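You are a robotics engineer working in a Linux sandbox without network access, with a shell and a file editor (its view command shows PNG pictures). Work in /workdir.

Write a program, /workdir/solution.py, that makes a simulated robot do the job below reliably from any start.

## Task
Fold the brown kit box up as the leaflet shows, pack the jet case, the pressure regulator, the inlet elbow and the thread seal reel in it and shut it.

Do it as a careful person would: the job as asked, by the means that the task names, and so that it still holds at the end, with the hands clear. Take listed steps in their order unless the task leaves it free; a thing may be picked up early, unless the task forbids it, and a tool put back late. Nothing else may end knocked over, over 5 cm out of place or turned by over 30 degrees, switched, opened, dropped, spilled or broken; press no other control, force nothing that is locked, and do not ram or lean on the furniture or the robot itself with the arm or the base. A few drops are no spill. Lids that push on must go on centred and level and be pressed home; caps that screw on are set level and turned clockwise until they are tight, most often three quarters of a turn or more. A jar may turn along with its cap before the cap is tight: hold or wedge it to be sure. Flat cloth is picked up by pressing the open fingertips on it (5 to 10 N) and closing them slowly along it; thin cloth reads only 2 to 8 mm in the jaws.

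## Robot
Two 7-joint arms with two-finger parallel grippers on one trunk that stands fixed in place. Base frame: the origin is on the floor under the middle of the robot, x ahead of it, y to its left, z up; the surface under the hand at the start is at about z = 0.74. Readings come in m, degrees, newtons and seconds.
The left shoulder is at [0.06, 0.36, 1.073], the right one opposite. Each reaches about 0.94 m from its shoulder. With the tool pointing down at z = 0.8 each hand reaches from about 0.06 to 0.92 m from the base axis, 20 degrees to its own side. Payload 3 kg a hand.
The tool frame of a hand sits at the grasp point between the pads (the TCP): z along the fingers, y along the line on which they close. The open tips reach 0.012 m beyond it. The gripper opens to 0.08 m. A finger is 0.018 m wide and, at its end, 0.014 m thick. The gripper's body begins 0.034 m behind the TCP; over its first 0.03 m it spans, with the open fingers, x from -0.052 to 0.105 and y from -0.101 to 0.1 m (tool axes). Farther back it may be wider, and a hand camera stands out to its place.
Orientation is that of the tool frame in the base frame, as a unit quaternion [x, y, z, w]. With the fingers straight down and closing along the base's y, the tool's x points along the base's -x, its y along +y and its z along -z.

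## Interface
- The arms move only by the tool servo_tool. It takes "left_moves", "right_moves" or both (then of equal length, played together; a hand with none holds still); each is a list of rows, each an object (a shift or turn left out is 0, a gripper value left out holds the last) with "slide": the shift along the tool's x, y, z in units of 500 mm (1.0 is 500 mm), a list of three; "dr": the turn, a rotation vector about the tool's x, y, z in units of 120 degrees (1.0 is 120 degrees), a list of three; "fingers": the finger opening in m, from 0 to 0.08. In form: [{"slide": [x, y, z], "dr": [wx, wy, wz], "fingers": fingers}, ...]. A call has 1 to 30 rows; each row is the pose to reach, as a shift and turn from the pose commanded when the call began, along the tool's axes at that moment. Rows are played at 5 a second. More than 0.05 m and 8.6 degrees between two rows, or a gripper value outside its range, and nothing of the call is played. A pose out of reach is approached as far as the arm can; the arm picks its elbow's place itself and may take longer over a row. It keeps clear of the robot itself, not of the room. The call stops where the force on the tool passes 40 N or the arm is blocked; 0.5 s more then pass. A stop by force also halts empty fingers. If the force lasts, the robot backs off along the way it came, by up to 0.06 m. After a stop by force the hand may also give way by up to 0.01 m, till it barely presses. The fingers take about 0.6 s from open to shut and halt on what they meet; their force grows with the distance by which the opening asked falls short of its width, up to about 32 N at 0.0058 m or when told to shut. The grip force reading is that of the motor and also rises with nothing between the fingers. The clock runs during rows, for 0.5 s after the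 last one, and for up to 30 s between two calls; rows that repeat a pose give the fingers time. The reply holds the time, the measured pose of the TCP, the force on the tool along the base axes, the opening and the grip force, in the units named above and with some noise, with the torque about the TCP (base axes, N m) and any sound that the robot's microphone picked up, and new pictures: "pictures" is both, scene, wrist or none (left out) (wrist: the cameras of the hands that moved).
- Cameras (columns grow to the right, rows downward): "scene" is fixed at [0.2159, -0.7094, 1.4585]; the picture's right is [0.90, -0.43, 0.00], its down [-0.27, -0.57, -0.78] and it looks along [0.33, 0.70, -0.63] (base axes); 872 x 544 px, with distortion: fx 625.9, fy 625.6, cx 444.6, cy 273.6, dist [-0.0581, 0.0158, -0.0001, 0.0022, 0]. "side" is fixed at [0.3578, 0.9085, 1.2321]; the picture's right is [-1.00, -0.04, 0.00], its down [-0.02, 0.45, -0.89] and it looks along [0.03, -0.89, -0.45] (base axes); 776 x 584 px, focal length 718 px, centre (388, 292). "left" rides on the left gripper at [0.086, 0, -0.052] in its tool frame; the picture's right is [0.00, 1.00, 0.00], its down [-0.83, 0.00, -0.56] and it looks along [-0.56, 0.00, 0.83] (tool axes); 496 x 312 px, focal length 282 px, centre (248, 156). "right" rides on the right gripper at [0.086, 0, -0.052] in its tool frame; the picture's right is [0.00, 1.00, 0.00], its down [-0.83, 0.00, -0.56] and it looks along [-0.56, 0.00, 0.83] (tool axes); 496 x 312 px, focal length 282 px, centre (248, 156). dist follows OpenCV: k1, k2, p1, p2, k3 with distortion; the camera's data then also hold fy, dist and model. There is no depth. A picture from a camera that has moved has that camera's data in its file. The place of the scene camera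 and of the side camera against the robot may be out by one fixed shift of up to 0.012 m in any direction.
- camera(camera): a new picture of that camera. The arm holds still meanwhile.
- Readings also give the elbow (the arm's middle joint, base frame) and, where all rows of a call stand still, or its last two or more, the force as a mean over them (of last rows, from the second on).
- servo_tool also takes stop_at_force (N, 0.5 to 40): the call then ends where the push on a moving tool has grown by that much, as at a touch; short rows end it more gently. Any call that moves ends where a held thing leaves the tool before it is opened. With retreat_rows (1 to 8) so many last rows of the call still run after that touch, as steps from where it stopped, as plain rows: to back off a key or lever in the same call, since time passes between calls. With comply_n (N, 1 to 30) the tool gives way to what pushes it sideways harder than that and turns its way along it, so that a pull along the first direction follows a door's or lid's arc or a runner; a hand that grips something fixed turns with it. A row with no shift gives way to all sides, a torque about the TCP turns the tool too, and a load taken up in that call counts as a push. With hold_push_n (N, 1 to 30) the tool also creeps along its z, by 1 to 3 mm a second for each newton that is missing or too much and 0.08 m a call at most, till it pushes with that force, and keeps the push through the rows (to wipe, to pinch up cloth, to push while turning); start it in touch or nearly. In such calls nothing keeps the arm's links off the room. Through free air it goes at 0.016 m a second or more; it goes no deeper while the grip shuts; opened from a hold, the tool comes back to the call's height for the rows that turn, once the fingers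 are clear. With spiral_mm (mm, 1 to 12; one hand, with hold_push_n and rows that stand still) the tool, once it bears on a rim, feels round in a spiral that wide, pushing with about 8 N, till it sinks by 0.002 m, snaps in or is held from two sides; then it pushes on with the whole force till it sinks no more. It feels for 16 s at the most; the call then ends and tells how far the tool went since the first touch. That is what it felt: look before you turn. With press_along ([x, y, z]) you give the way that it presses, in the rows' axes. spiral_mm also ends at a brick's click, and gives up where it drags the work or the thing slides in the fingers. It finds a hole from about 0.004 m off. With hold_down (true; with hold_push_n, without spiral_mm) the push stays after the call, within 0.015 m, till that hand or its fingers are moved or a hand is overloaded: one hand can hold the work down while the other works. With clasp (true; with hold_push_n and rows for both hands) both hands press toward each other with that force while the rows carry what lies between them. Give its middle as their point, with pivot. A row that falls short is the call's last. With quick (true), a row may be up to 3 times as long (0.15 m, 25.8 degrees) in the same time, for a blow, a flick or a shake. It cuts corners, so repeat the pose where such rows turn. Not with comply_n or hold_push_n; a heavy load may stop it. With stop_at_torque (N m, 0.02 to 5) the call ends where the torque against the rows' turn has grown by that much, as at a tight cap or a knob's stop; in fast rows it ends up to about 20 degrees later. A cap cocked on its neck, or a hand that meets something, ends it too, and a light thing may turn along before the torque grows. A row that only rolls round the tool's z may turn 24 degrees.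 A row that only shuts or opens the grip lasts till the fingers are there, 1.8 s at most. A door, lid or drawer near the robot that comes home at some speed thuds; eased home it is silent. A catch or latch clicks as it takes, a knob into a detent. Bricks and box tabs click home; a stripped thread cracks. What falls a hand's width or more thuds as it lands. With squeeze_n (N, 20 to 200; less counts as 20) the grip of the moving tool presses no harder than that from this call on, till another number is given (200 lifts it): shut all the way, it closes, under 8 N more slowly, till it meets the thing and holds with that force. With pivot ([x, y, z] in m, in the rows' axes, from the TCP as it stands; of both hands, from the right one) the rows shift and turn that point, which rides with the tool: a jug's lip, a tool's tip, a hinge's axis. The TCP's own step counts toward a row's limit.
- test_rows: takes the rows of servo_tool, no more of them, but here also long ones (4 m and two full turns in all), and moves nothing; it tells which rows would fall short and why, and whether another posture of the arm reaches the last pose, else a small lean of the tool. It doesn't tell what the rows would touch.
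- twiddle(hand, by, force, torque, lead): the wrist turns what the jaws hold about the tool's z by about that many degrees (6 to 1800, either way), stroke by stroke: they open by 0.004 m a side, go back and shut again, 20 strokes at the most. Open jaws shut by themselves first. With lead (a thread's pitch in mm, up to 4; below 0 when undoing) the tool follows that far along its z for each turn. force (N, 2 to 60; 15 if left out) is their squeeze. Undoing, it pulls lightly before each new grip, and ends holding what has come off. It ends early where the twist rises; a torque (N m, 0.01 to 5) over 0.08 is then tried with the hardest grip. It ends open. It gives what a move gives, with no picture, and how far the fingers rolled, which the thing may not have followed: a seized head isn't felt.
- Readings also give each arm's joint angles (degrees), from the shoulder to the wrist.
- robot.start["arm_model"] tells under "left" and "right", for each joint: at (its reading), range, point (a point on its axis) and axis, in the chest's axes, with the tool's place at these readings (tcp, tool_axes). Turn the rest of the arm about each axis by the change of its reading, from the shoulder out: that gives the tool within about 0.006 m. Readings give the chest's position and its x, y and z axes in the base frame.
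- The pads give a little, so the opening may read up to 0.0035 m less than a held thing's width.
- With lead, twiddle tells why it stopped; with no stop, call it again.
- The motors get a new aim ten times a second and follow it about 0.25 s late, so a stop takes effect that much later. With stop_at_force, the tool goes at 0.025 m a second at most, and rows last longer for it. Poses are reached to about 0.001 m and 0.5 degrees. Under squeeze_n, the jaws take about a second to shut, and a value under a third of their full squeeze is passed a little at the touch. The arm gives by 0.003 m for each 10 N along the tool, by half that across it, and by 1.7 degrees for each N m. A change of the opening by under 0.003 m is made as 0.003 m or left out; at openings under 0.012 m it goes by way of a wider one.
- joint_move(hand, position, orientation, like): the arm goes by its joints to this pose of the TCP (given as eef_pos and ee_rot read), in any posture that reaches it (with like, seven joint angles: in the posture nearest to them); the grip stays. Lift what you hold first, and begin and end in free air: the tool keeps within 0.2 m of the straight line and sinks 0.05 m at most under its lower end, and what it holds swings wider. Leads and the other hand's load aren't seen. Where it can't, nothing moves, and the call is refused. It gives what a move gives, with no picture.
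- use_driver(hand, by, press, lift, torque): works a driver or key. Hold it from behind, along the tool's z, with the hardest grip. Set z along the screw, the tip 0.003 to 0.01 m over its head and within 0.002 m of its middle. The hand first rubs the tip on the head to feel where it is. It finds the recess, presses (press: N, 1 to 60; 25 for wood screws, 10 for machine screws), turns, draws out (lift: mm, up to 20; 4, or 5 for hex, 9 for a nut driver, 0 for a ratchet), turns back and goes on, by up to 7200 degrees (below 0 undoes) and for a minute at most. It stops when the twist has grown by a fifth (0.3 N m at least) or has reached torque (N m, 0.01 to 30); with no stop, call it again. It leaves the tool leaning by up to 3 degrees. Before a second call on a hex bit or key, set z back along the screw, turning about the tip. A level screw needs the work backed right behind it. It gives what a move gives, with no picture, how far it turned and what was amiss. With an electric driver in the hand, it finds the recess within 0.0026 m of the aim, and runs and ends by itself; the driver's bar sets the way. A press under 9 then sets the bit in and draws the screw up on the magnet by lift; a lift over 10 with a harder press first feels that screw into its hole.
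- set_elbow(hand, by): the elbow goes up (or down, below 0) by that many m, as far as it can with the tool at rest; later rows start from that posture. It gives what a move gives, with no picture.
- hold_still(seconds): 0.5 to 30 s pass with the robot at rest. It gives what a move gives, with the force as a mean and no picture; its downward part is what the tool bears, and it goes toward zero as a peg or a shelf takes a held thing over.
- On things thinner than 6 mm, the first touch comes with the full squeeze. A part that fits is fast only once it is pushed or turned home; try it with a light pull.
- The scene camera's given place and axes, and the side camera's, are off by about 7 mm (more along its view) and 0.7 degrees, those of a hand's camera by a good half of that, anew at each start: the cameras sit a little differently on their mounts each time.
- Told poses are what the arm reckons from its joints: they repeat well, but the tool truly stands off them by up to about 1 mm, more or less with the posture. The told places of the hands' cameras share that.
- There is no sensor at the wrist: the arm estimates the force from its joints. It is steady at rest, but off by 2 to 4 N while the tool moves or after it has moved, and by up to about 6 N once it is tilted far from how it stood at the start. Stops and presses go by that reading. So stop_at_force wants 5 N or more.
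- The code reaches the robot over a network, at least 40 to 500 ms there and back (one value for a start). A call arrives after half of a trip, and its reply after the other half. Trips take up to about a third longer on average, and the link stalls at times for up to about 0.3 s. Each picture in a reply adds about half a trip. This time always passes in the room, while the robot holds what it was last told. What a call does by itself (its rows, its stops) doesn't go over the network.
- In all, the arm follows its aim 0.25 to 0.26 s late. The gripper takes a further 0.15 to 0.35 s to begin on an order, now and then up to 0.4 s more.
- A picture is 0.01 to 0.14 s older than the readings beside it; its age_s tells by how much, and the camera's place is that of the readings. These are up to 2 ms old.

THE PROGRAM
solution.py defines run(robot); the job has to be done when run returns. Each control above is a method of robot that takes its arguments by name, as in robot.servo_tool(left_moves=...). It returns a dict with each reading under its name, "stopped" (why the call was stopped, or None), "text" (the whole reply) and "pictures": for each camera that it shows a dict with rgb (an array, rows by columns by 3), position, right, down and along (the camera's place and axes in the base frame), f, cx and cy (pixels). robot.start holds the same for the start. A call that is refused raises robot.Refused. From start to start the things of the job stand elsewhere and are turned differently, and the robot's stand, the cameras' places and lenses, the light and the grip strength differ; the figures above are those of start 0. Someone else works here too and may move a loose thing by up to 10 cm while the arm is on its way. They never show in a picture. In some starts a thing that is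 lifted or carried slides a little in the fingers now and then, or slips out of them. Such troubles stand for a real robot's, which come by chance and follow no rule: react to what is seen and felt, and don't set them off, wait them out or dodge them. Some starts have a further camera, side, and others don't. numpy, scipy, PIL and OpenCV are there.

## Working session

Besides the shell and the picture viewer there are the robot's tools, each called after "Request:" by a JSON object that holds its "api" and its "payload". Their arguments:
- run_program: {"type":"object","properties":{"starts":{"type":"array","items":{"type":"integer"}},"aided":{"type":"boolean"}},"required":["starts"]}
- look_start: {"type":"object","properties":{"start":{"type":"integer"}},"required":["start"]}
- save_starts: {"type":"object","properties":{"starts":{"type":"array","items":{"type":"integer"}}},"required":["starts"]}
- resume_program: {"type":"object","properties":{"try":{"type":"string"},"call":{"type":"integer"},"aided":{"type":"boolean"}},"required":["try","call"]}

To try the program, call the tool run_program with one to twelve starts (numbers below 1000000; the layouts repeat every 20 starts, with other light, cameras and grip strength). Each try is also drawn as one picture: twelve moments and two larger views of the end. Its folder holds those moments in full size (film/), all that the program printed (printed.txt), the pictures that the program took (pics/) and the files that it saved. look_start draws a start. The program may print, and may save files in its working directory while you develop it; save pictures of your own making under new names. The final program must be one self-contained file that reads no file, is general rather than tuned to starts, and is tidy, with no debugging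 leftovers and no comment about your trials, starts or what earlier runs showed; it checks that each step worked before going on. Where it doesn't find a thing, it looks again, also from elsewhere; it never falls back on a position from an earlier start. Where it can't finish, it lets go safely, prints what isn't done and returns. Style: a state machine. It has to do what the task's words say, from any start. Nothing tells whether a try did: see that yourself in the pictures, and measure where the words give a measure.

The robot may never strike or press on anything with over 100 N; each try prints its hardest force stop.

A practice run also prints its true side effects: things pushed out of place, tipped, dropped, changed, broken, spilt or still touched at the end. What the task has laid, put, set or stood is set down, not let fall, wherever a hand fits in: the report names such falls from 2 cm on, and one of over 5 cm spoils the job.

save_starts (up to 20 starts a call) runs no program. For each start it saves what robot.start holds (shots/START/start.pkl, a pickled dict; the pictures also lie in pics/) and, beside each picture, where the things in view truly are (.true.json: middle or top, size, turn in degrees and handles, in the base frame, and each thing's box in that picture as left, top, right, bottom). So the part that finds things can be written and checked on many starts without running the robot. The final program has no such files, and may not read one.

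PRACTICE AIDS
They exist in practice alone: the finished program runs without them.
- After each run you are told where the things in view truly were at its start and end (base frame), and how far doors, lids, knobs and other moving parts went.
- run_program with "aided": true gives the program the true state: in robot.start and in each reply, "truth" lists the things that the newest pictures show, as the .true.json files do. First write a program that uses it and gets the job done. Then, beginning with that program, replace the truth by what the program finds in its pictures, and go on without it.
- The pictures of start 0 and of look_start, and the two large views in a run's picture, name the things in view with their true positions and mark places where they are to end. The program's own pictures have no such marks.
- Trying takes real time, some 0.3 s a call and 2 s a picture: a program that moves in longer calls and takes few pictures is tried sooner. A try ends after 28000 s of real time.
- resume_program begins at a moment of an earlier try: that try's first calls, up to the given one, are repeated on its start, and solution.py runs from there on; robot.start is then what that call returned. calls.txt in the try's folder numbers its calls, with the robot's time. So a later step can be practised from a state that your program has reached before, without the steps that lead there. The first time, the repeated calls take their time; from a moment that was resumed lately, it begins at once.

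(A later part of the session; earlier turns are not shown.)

View /workdir/tmp/scenes0.png

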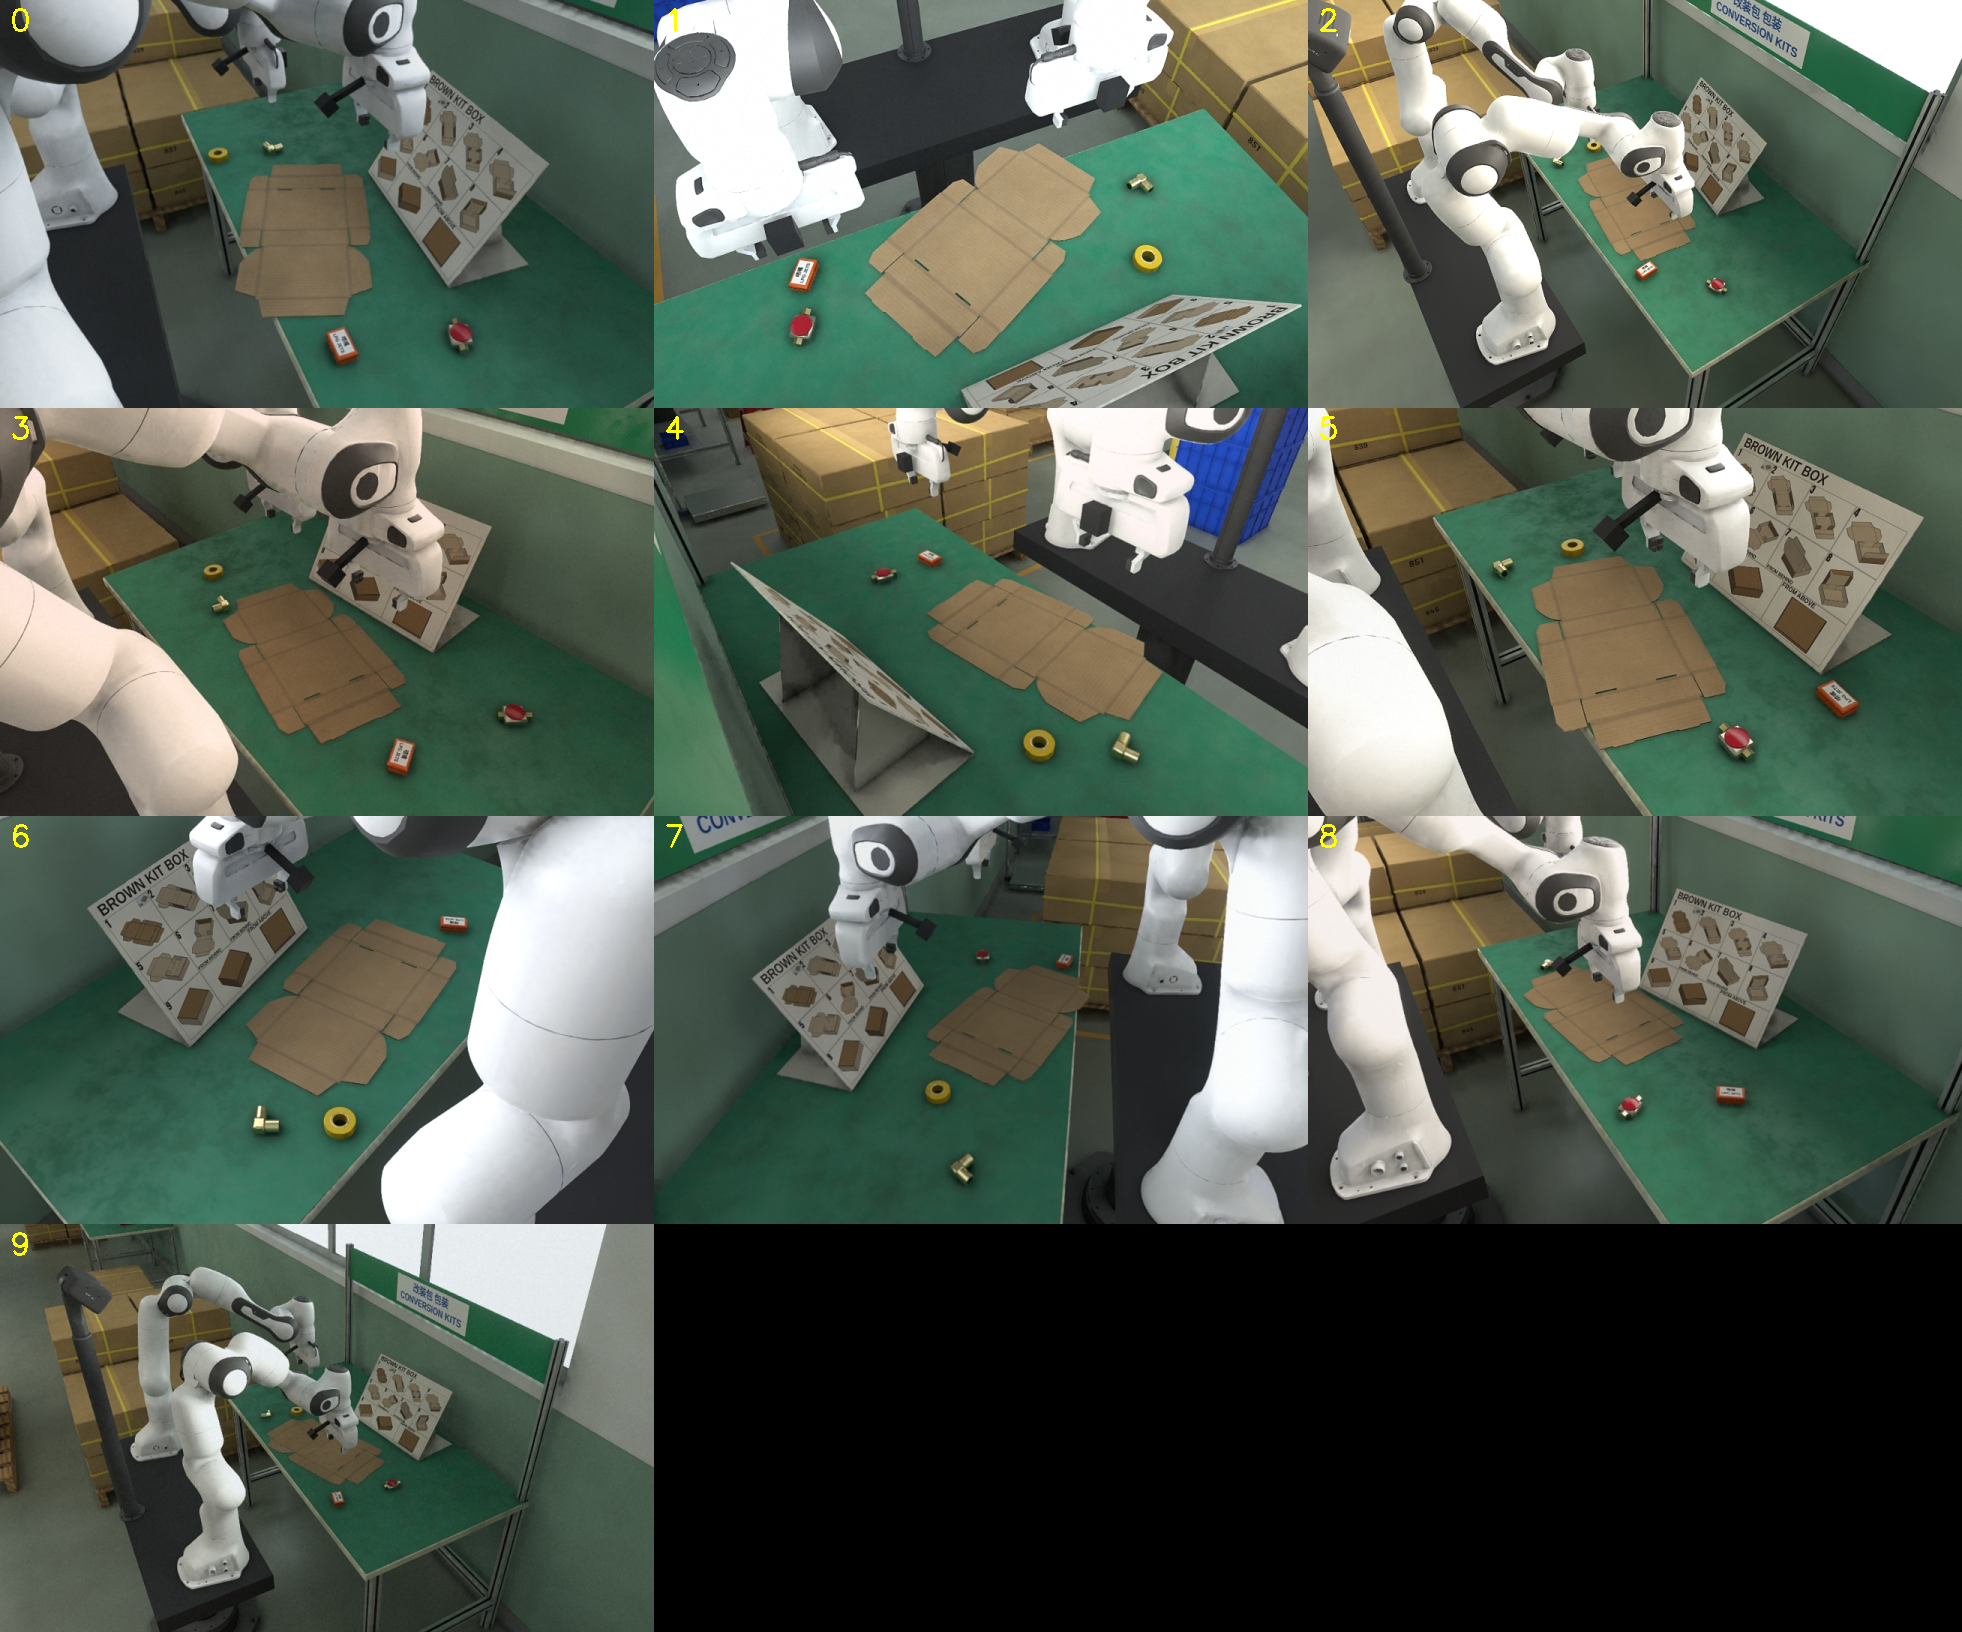

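View /workdir/tmp/scenes1.png

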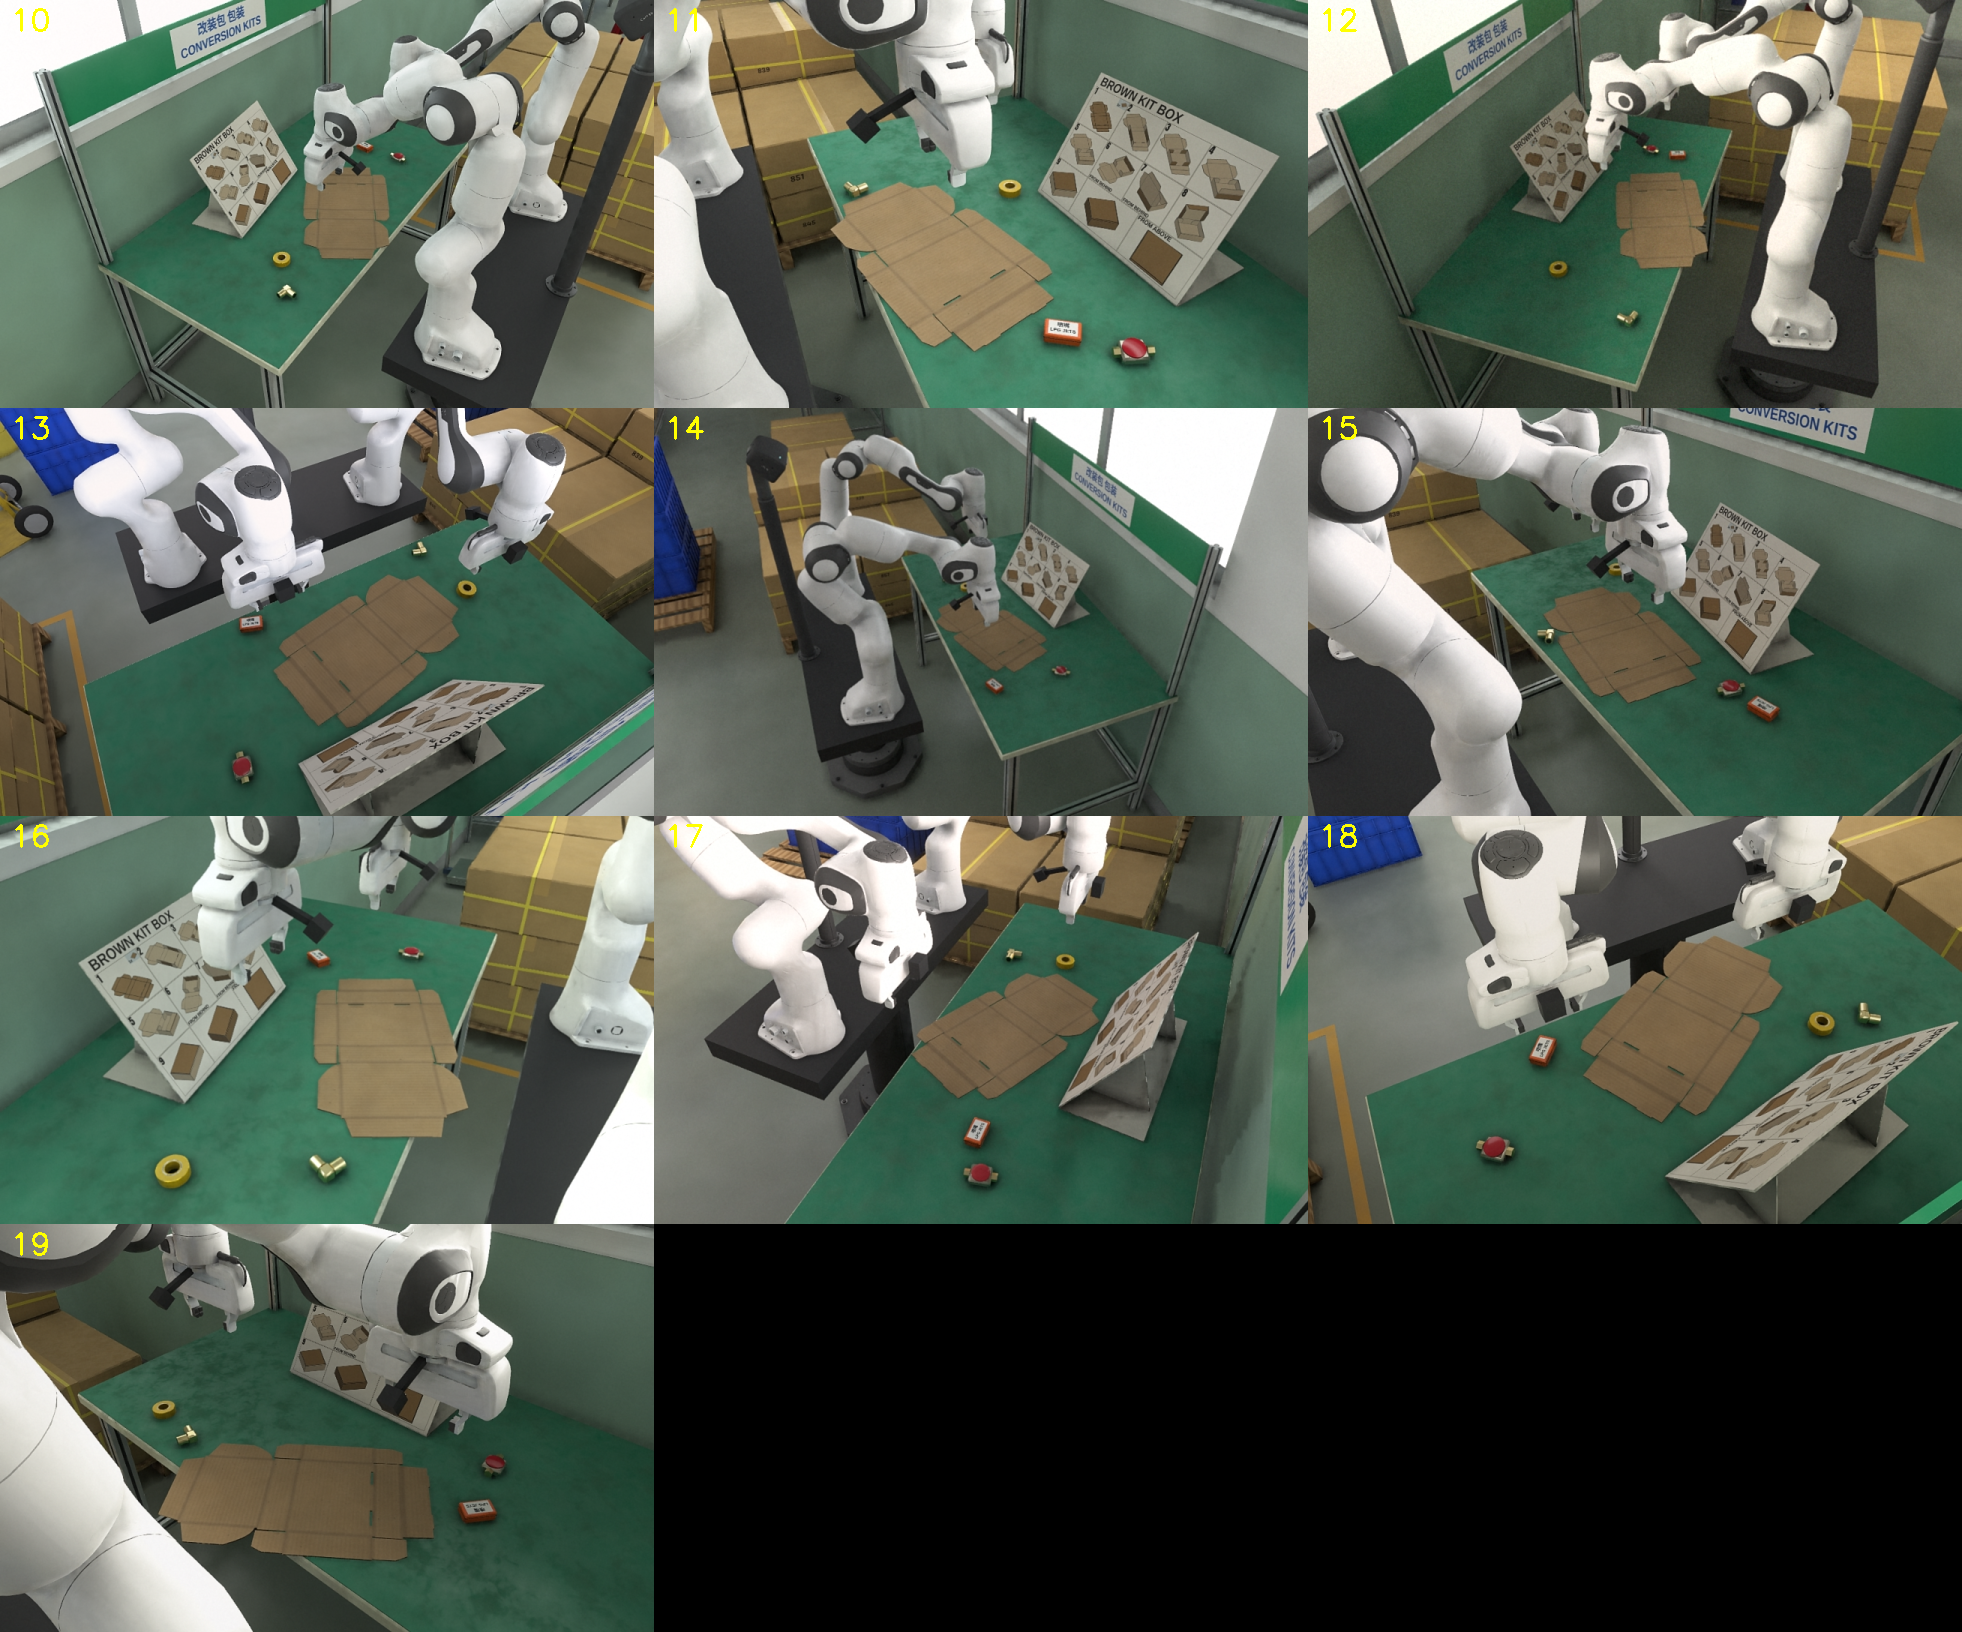

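```bash
cd /workdir; python3 -c "import mujoco; print(mujoco.__version__)"; python3 -c "
import json
for s in (1,6):
  for t in json.load(open(f'shots/{s}/pics/000_scene.true.json'))['things']: print(t)
"
```

```text
3.10.0
{'name': 'brown kit box', 'centre': [0.457, -0.109, 0.741], 'size': [0.192, 0.156, 0.002], 'yaw': 25.0, 'tilt': 0, 'foot_top_z': [0.74, 0.742], 'box': [333, 273, 505, 422]}
{'name': 'jet case', 'centre': [0.373, -0.407, 0.75], 'size': [0.06, 0.036, 0.02], 'yaw': 147.0, 'tilt': 0, 'foot_top_z': [0.74, 0.76], 'box': [179, 344, 220, 390]}
{'name': 'brown kit box inside', 'top': [0.456, -0.107, 0.742], 'size': [0.166, 0.121], 'yaw': 25.0}
{'name': 'pressure regulator', 'centre': [0.473, -0.433, 0.751], 'size': [0.066, 0.04, 0.022], 'yaw': -29.0, 'tilt': 0, 'foot_top_z': [0.74, 0.762], 'box': [178, 411, 218, 463]}
{'name': 'inlet elbow', 'centre': [0.452, 0.286, 0.75], 'size': [0.042, 0.042, 0.021], 'yaw': -82.0, 'tilt': 0, 'foot_top_z': [0.74, 0.761], 'box': [629, 230, 668, 258]}
{'name': 'thread seal reel', 'centre': [0.605, 0.2, 0.749], 'size': [0.052, 0.049, 0.018], 'yaw': -133.0, 'tilt': 0, 'foot_top_z': [0.74, 0.758], 'box': [638, 326, 677, 363]}
{'name': 'brown kit box inner wall', 'centre': [0.523, -0.253, 0.741], 'handles': [[0.531, -0.269, 0.741]], 'moves': 'turns', 'axis': [-0.91, -0.42, 0.0], 'pivot': [0.513, -0.231, 0.741], 'now': -0.0, 'shut_open': [90.0, 0.0], 'box': [281, 366, 403, 477]}
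{'name': 'brown kit box wall top', 'centre': [0.512, -0.228, 0.741], 'moves': 'turns', 'axis': [-0.91, -0.42, 0.0], 'pivot': [0.511, -0.225, 0.741], 'now': -0.0, 'shut_open': [90.0, 0.0], 'box': [306, 364, 406, 450]}
{'name': 'brown kit box right lid wing', 'centre': [0.472, 0.125, 0.741], 'handles': [[0.481, 0.143, 0.741]], 'moves': 'turns', 'axis': [0.42, -0.91, 0.0], 'pivot': [0.455, 0.114, 0.741], 'now': 0.0, 'shut_open': [90.0, 0.0], 'box': [526, 262, 596, 322]}
{'name': 'brown kit box right back ear', 'centre': [0.524, 0.036, 0.741], 'handles': [[0.511, 0.053, 0.741]], 'moves': 'turns', 'axis': [0.91, 0.42, 0.0], 'pivot': [0.536, 0.011, 0.741], 'now': 0.0, 'shut_open': [90.0, 0.0], 'box': [505, 321, 548, 365]}
{'name': 'brown kit box left front ear', 'centre': [0.39, -0.254, 0.741], 'handles': [[0.409, -0.271, 0.741]], 'moves': 'turns', 'axis': [-0.91, -0.42, 0.0], 'pivot': [0.377, -0.228, 0.741], 'now': -0.0, 'shut_open': [90.0, 0.0], 'box': [286, 319, 333, 364]}
{'name': 'brown kit box front wall', 'centre': [0.5, -0.203, 0.741], 'moves': 'turns', 'axis': [-0.91, -0.42, 0.0], 'pivot': [0.489, -0.179, 0.741], 'now': -0.0, 'shut_open': [90.0, 0.0], 'box': [306, 339, 433, 450]}
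{'name': 'brown kit box lid', 'centre': [0.372, 0.075, 0.741], 'moves': 'turns', 'axis': [0.91, 0.42, 0.0], 'pivot': [0.403, 0.008, 0.741], 'now': -0.0, 'shut_open': [90.0, 0.0], 'box': [431, 200, 582, 320]}
{'name': 'brown kit box back wall', 'centre': [0.413, -0.015, 0.741], 'moves': 'turns', 'axis': [0.91, 0.42, 0.0], 'pivot': [0.424, -0.038, 0.741], 'now': -0.0, 'shut_open': [90.0, 0.0], 'box': [407, 252, 526, 344]}
{'name': 'brown kit box lid flap', 'centre': [0.332, 0.161, 0.741], 'handles': [[0.326, 0.174, 0.741]], 'moves': 'turns', 'axis': [0.91, 0.42, 0.0], 'pivot': [0.341, 0.142, 0.741], 'now': 0.0, 'shut_open': [90.0, 0.0], 'box': [492, 191, 588, 257]}
{'name': 'brown kit box right side', 'centre': [0.567, -0.058, 0.741], 'moves': 'turns', 'axis': [0.42, -0.91, 0.0], 'pivot': [0.544, -0.068, 0.741], 'now': 0.0, 'shut_open': [90.0, 0.0], 'box': [434, 346, 532, 444]}
{'name': 'brown kit box', 'centre': [0.509, -0.047, 0.741], 'size': [0.192, 0.156, 0.002], 'yaw': 8.0, 'tilt': 0, 'foot_top_z': [0.74, 0.742], 'box': [417, 167, 571, 266]}
{'name': 'jet case', 'centre': [0.464, -0.305, 0.75], 'size': [0.06, 0.036, 0.02], 'yaw': 32.0, 'tilt': 0, 'foot_top_z': [0.74, 0.76], 'box': [586, 134, 623, 157]}
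{'name': 'brown kit box inside', 'top': [0.508, -0.046, 0.742], 'size': [0.166, 0.121], 'yaw': 8.0}
{'name': 'pressure regulator', 'centre': [0.327, -0.369, 0.751], 'size': [0.066, 0.04, 0.022], 'yaw': 8.0, 'tilt': 0, 'foot_top_z': [0.74, 0.762]}
{'name': 'inlet elbow', 'centre': [0.418, 0.354, 0.75], 'size': [0.042, 0.042, 0.021], 'yaw': -140.0, 'tilt': 0, 'foot_top_z': [0.74, 0.761], 'box': [336, 386, 373, 424]}
{'name': 'thread seal reel', 'centre': [0.323, 0.28, 0.749], 'size': [0.052, 0.049, 0.018], 'yaw': -104.0, 'tilt': 0, 'foot_top_z': [0.74, 0.758], 'box': [432, 388, 474, 432]}
{'name': 'brown kit box right lid wing', 'centre': [0.591, 0.172, 0.741], 'handles': [[0.605, 0.186, 0.741]], 'moves': 'turns', 'axis': [0.14, -0.99, 0.0], 'pivot': [0.572, 0.166, 0.741], 'now': 0.0, 'shut_open': [90.0, 0.0], 'box': [327, 240, 399, 297]}
{'name': 'leaflet', 'centre': [0.779, 0.141, 0.873], 'size': [0.42, 0.193, 0.265], 'yaw': -79.0, 'tilt': 0, 'foot_top_z': [0.74, 1.005], 'box': [115, 31, 410, 309]}
{'name': 'brown kit box lid', 'centre': [0.481, 0.153, 0.741], 'moves': 'turns', 'axis': [0.99, 0.14, 0.0], 'pivot': [0.491, 0.08, 0.741], 'now': 0.0, 'shut_open': [90.0, 0.0], 'box': [341, 239, 507, 357]}
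{'name': 'brown kit box right back ear', 'centre': [0.615, 0.071, 0.741], 'handles': [[0.608, 0.091, 0.741]], 'moves': 'turns', 'axis': [0.99, 0.14, 0.0], 'pivot': [0.619, 0.044, 0.741], 'now': 0.0, 'shut_open': [90.0, 0.0], 'box': [377, 207, 417, 240]}
{'name': 'brown kit box lid flap', 'centre': [0.468, 0.247, 0.741], 'handles': [[0.466, 0.261, 0.741]], 'moves': 'turns', 'axis': [0.99, 0.14, 0.0], 'pivot': [0.471, 0.226, 0.741], 'now': 0.0, 'shut_open': [90.0, 0.0], 'box': [332, 302, 449, 374]}
{'name': 'brown kit box back wall', 'centre': [0.495, 0.055, 0.741], 'moves': 'turns', 'axis': [0.99, 0.14, 0.0], 'pivot': [0.498, 0.03, 0.741], 'now': -0.0, 'shut_open': [90.0, 0.0], 'box': [399, 219, 526, 287]}
{'name': 'brown kit box inner wall', 'centre': [0.53, -0.205, 0.741], 'handles': [[0.533, -0.222, 0.741]], 'moves': 'turns', 'axis': [-0.99, -0.14, 0.0], 'pivot': [0.527, -0.18, 0.741], 'now': -0.0, 'shut_open': [90.0, 0.0], 'box': [486, 137, 594, 187]}
{'name': 'brown kit box wall top', 'centre': [0.526, -0.178, 0.741], 'moves': 'turns', 'axis': [-0.99, -0.14, 0.0], 'pivot': [0.526, -0.175, 0.741], 'now': -0.0, 'shut_open': [90.0, 0.0], 'box': [485, 150, 584, 189]}
{'name': 'brown kit box front wall', 'centre': [0.523, -0.15, 0.741], 'moves': 'turns', 'axis': [-0.99, -0.14, 0.0], 'pivot': [0.519, -0.125, 0.741], 'now': -0.0, 'shut_open': [90.0, 0.0], 'box': [468, 151, 585, 206]}
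{'name': 'brown kit box left lid wing', 'centre': [0.37, 0.142, 0.741], 'handles': [[0.353, 0.151, 0.741]], 'moves': 'turns', 'axis': [-0.14, 0.99, 0.0], 'pivot': [0.39, 0.141, 0.741], 'now': 0.0, 'shut_open': [90.0, 0.0], 'box': [455, 288, 515, 359]}
```

```bash
cd /workdir; cat > lib0.py <<'EOF'
import numpy as np, cv2, pickle
from scipy.spatial.transform import Rotation as Rot, Slerp
def unit(v):
    v=np.asarray(v,float); return v/np.linalg.norm(v)
def frame(z,x):
    z=unit(z); x=np.asarray(x,float); x=unit(x-z*(x@z)); return np.column_stack([x,np.cross(z,x),z])
class Bot:
    def __init__(s,robot):
        s.r=robot; s.last=robot.start
        s.cmd={h:(np.array(robot.start[h+'_eef_pos']),Rot.from_quat(robot.start[h+'_ee_rot']).as_matrix()) for h in('left','right')}
    def pose(s,h): return np.array(s.last[h+'_eef_pos']),Rot.from_quat(s.last[h+'_ee_rot']).as_matrix()
    def go(s,h,p,R,g=None,step=0.045,rs=8.0,**kw):
        p0,R0=s.cmd[h]; p=np.asarray(p,float)
        rv=Rot.from_matrix(R0.T@R).as_rotvec()
        n=int(max(1,np.ceil(np.linalg.norm(p-p0)/step),np.ceil(np.degrees(np.linalg.norm(rv))/rs)))
        rows=[]
        for i in range(1,n+1):
            d={'slide':list(R0.T@(p-p0)*i/n/0.5),'dr':list(np.degrees(rv)*i/n/120)}
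            if g is not None: d['fingers']=g
            rows.append(d)
        s.last=s.r.servo_tool(**{h+'_moves':rows},**kw)
        s.cmd[h]=(p,R) if not s.last['stopped'] else s.pose(h)
        return s.last
    def look(s,h,campos,target,up,g=None):
        # camera at campos looking at target, picture up = up
        a=unit(np.array(target)-campos); d=-np.array(up,float); d=unit(d-a*(d@a)); r=np.cross(d,a)
        C=np.column_stack([r,d,a]); Ct=np.column_stack([[0,1,0],unit([-.827,0,-.562]),unit([-.562,0,.827])])
        R=C@Ct.T; p=np.array(campos)-R@np.array([0.086,0,-0.052])
        s.go(h,p,R,g); 
        return s.r.camera(camera=h)
EOF
cat > e1.py <<'EOF'
def run(robot):
    b=Bot(robot)
    T={t['name']:t for t in robot.start['truth']} if isinstance(robot.start['truth'],list) else robot.start['truth']
    print(T.keys())
    L=T['leaflet']; c=np.array(L['centre']); yaw=np.radians(L['yaw'])
    ex=np.array([np.cos(yaw),np.sin(yaw),0]); ey=np.array([-np.sin(yaw),np.cos(yaw),0])
    up=unit(ey*0.193+np.array([0,0,0.265])); n=np.cross(ex,up)
    print(ex,up,n)
    b.go('left',[0.4,0.45,1.1],b.cmd['left'][1])
    out=[]
    for v in (0.06,-0.02,-0.1):
      for u in (-0.11,0.11):
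        t=c+ex*u+up*v
        r=b.look('right',t+n*0.19,t,up); print(r['text'][:300])
        out.append(r['pictures']['right'])
    pickle.dump(out,open('leaf.pkl','wb'))
    B=T['brown kit box']; c=np.array(B['centre']); yaw=np.radians(B['yaw'])
    ex=np.array([np.cos(yaw),np.sin(yaw),0]); ey=np.array([-np.sin(yaw),np.cos(yaw),0])
    out=[]
    b.look('right',c+[0,0,0.35],c,[-1,0,0])
    for v in (-0.13,0,0.1,0.2):
      for u in (-0.08,0.08):
        t=c+ex*u+ey*v
        r=b.look('right',t+[0,0,0.17],t,-ex)
        out.append(r['pictures']['right'])
    pickle.dump((out,r['truth']),open('blank.pkl','wb'))
    print(r['text']); print(r['truth'])
EOF
cat lib0.py e1.py > solution.py
```

```text
(no output)
```

Request:
{"api": "run_program", "payload": {"starts": [6], "aided": true}}

```text
start 6: the program ran to its end; ended at 38 s after 31 calls; force stops 0; side effects: none; picture: runs/002_start6/film.png
truly, at the start (base frame, m): brown kit box middle [0.509, -0.047, 0.741], turned 8.0 degrees; jet case middle [0.464, -0.305, 0.75], turned 32.0 degrees; brown kit box inside top [0.508, -0.046, 0.742], turned 8.0 degrees; pressure regulator middle [0.327, -0.369, 0.751], turned 8.0 degrees; inlet elbow middle [0.418, 0.354, 0.75], turned -140.0 degrees; thread seal reel middle [0.323, 0.28, 0.749], turned -104.0 degrees; brown kit box right lid wing middle [0.591, 0.172, 0.741], turned to 0.0 degrees (shut 90.0, open 0.0); leaflet middle [0.779, 0.141, 0.873], turned -79.0 degrees; brown kit box lid middle [0.481, 0.153, 0.741], turned to 0.0 degrees (shut 90.0, open 0.0); brown kit box right back ear middle [0.615, 0.071, 0.741], turned to 0.0 degrees (shut 90.0, open 0.0); brown kit box lid flap middle [0.468, 0.247, 0.741], turned to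 0.0 degrees (shut 90.0, open 0.0); brown kit box back wall middle [0.495, 0.055, 0.741], turned to -0.0 degrees (shut 90.0, open 0.0); brown kit box inner wall middle [0.53, -0.205, 0.741], turned to -0.0 degrees (shut 90.0, open 0.0); brown kit box wall top middle [0.526, -0.178, 0.741], turned to -0.0 degrees (shut 90.0, open 0.0); brown kit box front wall middle [0.523, -0.15, 0.741], turned to -0.0 degrees (shut 90.0, open 0.0); brown kit box left lid wing middle [0.37, 0.142, 0.741], turned to 0.0 degrees (shut 90.0, open 0.0)
truly, at the end (base frame, m): brown kit box middle [0.509, -0.047, 0.741], turned 8.0 degrees; jet case middle [0.464, -0.305, 0.75], turned 32.0 degrees; brown kit box inside top [0.508, -0.046, 0.742], turned 8.0 degrees; pressure regulator middle [0.327, -0.369, 0.751], turned 8.0 degrees; inlet elbow middle [0.418, 0.354, 0.75], turned -140.0 degrees; thread seal reel middle [0.323, 0.28, 0.749], turned -104.0 degrees; leaflet middle [0.779, 0.141, 0.873], turned -79.0 degrees; brown kit box right back ear middle [0.615, 0.071, 0.741], turned to 0.0 degrees (shut 90.0, open 0.0); brown kit box right side middle [0.629, -0.031, 0.741], turned to 0.0 degrees (shut 90.0, open 0.0); brown kit box right lid wing middle [0.591, 0.172, 0.741], turned to 0.0 degrees (shut 90.0, open 0.0); brown kit box back wall middle [0.495, 0.055, 0.741], turned to -0.0 degrees (shut 90.0, open 0.0); brown kit box lid middle [0.481, 0.153, 0.741], turned to 0.0 degrees (shut 90.0, open 0.0); brown kit box right front ear middle [0.643, -0.134, 0.741], turned to -0.0 degrees (shut 90.0, open 0.0); brown kit box lid flap middle [0.468, 0.247, 0.741], turned to 0.0 degrees (shut 90.0, open 0.0); brown kit box front wall middle [0.523, -0.15, 0.741], turned to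 -0.0 degrees (shut 90.0, open 0.0); brown kit box wall top middle [0.526, -0.178, 0.741], turned to -0.0 degrees (shut 90.0, open 0.0)
truly, parts that move: brown kit box right lid wing turns from 90 (shut) to 0 (open) degrees: 0 at the start, 0 to 0 on the way, 0 at the end; brown kit box lid turns from 90 (shut) to 0 (open) degrees: 0 at the start, 0 to 0 on the way, 0 at the end; brown kit box right back ear turns from 90 (shut) to 0 (open) degrees: 0 at the start, 0 to 0 on the way, 0 at the end; brown kit box lid flap turns from 90 (shut) to 0 (open) degrees: 0 at the start, 0 to 0 on the way, 0 at the end; brown kit box back wall turns from 90 (shut) to 0 (open) degrees: -0 at the start, -0 to -0 on the way, -0 at the end; brown kit box inner wall turns from 90 (shut) to 0 (open) degrees: -0 at the start, -0 to -0 on the way, -0 at the end; brown kit box wall top turns from 90 (shut) to 0 (open) degrees: -0 at the start, -0 to -0 on the way, -0 at the end; brown kit box front wall turns from 90 (shut) to 0 (open) degrees: -0 at the start, -0 to -0 on the way, -0 at the end
n kit box inside', 'top': [0.508, -0.046, 0.742], 'size': [0.166, 0.121], 'yaw': 8.0}, {'name': 'pressure regulator', 'centre': [0.327, -0.369, 0.751], 'size': [0.066, 0.04, 0.022], 'yaw': 8.0, 'tilt': 0, 'foot_top_z': [0.74, 0.762]}, {'name': 'inlet elbow', 'centre': [0.418, 0.354, 0.75], 'size': [0.042, 0.042, 0.021], 'yaw': -140.0, 'tilt': 0, 'foot_top_z': [0.74, 0.761]}, {'name': 'thread seal reel', 'centre': [0.323, 0.28, 0.749], 'size': [0.052, 0.049, 0.018], 'yaw': -104.0, 'tilt': 0, 'foot_top_z': [0.74, 0.758]}, {'name': 'leaflet', 'centre': [0.779, 0.141, 0.873], 'size': [0.42, 0.193, 0.265], 'yaw': -79.0, 'tilt': 0, 'foot_top_z': [0.74, 1.005]}, {'name': 'brown kit box right back ear',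 'centre': [0.615, 0.071, 0.741], 'handles': [[0.608, 0.091, 0.741]], 'moves': 'turns', 'axis': [0.99, 0.14, 0.0], 'pivot': [0.619, 0.044, 0.741], 'now': 0.0, 'shut_open': [90.0, 0.0]}, {'name': 'brown kit box right side', 'centre': [0.629, -0.031, 0.741], 'moves': 'turns', 'axis': [0.14, -0.99, 0.0], 'pivot': [0.604, -0.034, 0.741], 'now': 0.0, 'shut_open': [90.0, 0.0]}, {'name': 'brown kit box right lid wing', 'centre': [0.591, 0.172, 0.741], 'handles': [[0.605, 0.186, 0.741]], 'moves': 'turns', 'axis': [0.14, -0.99, 0.0], 'pivot': [0.572, 0.166, 0.741], 'now': 0.0, 'shut_open': [90.0, 0.0]}, {'name': 'brown kit box back wall', 'centre': [0.495, 0.055, 0.741], 'moves': 'turns', 'axis': [0.99, 0.14, 0.0], 'pivot': [0.498, 0.03, 0.741], 'now': -0.0, 'shut_open': [90.0, 0.0]}, {'name': 'brown kit box lid', 'centre': [0.481, 0.153, 0.741], 'moves': 'turns', 'axis': [0.99, 0.14, 0.0], 'pivot': [0.491, 0.08, 0.741], 'now': 0.0, 'shut_open': [90.0, 0.0]}, {'name': 'brown kit box right front ear', 'centre': [0.643, -0.134, 0.741], 'handles': [[0.642, -0.157, 0.741]], 'moves': 'turns', 'axis': [-0.99, -0.14, 0.0], 'pivot': [0.64, -0.105, 0.741], 'now': -0.0, 'shut_open': [90.0, 0.0]}, {'name': 'brown kit box lid flap', 'centre': [0.468, 0.247, 0.741], 'handles': [[0.466, 0.261, 0.741]], 'moves': 'turns', 'axis': [0.99, 0.14, 0.0], 'pivot': [0.471, 0.226, 0.741], 'now': 0.0, 'shut_open': [90.0, 0.0]}, {'name': 'brown kit box front wall', 'centre': [0.523, -0.15, 0.741], 'moves': 'turns', 'axis': [-0.99, -0.14, 0.0], 'pivot': [0.519, -0.125, 0.741], 'now': -0.0, 'shut_open': [90.0, 0.0]}, {'name': 'brown kit box wall top', 'centre': [0.526, -0.178, 0.741], 'moves': 'turns', 'axis': [-0.99, -0.14, 0.0], 'pivot': [0.526, -0.175, 0.741], 'now': -0.0, 'shut_open': [90.0, 0.0]}]
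```

```bash
cd /workdir; ls runs/002_start6 runs/002_start6/*/ | head -70; cat runs/002_start6/calls.txt | head -5; python3 -c "
import pickle,cv2,numpy as np
L=pickle.load(open('runs/002_start6/leaf.pkl','rb'))
c=np.array([0.779,0.141,0.873]);yaw=np.radians(-79)
ex=np.array([np.cos(yaw),np.sin(yaw),0]); ey=np.array([-np.sin(yaw),np.cos(yaw),0])
up=ey*0.193+np.array([0,0,0.265]);up/=np.linalg.norm(up)
ims=[cv2.resize(p['rgb'][:,:,::-1],None,fx=1.9,fy=1.9,interpolation=cv2.INTER_CUBIC) for p in L]
cv2.imwrite('tmp/leaf.png',np.vstack([np.hstack(ims[i*2:i*2+2]) for i in range(3)]))
"
```

```text
runs/002_start6:
blank.pkl
calls.txt
film
film.png
leaf.pkl
pics
printed.txt
solution.py

runs/002_start6/film/:
00_0s.png
01_6s.png
02_6s.png
03_12s.png
04_20s.png
05_20s.png
06_26s.png
07_26s.png
08_32s.png
09_38s.png
10_38s.png
11_38s.png

runs/002_start6/pics/:
000_left.json
000_left.png
000_right.json
000_right.png
000_scene.json
000_scene.png
000_side.json
000_side.png
004_right.json
004_right.png
006_right.json
006_right.png
008_right.json
008_right.png
011_right.json
011_right.png
013_right.json
013_right.png
015_right.json
015_right.png
018_right.json
018_right.png
020_right.json
020_right.png
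023_right.json
023_right.png
025_right.json
025_right.png
027_right.json
027_right.png
030_right.json
030_right.png
032_right.json
032_right.png
034_right.json
034_right.png
037_right.json
037_right.png
1 2.2 s servo_tool
2 6.5 s servo_tool
3 6.6 s camera
4 8.2 s servo_tool
5 8.4 s camera
```

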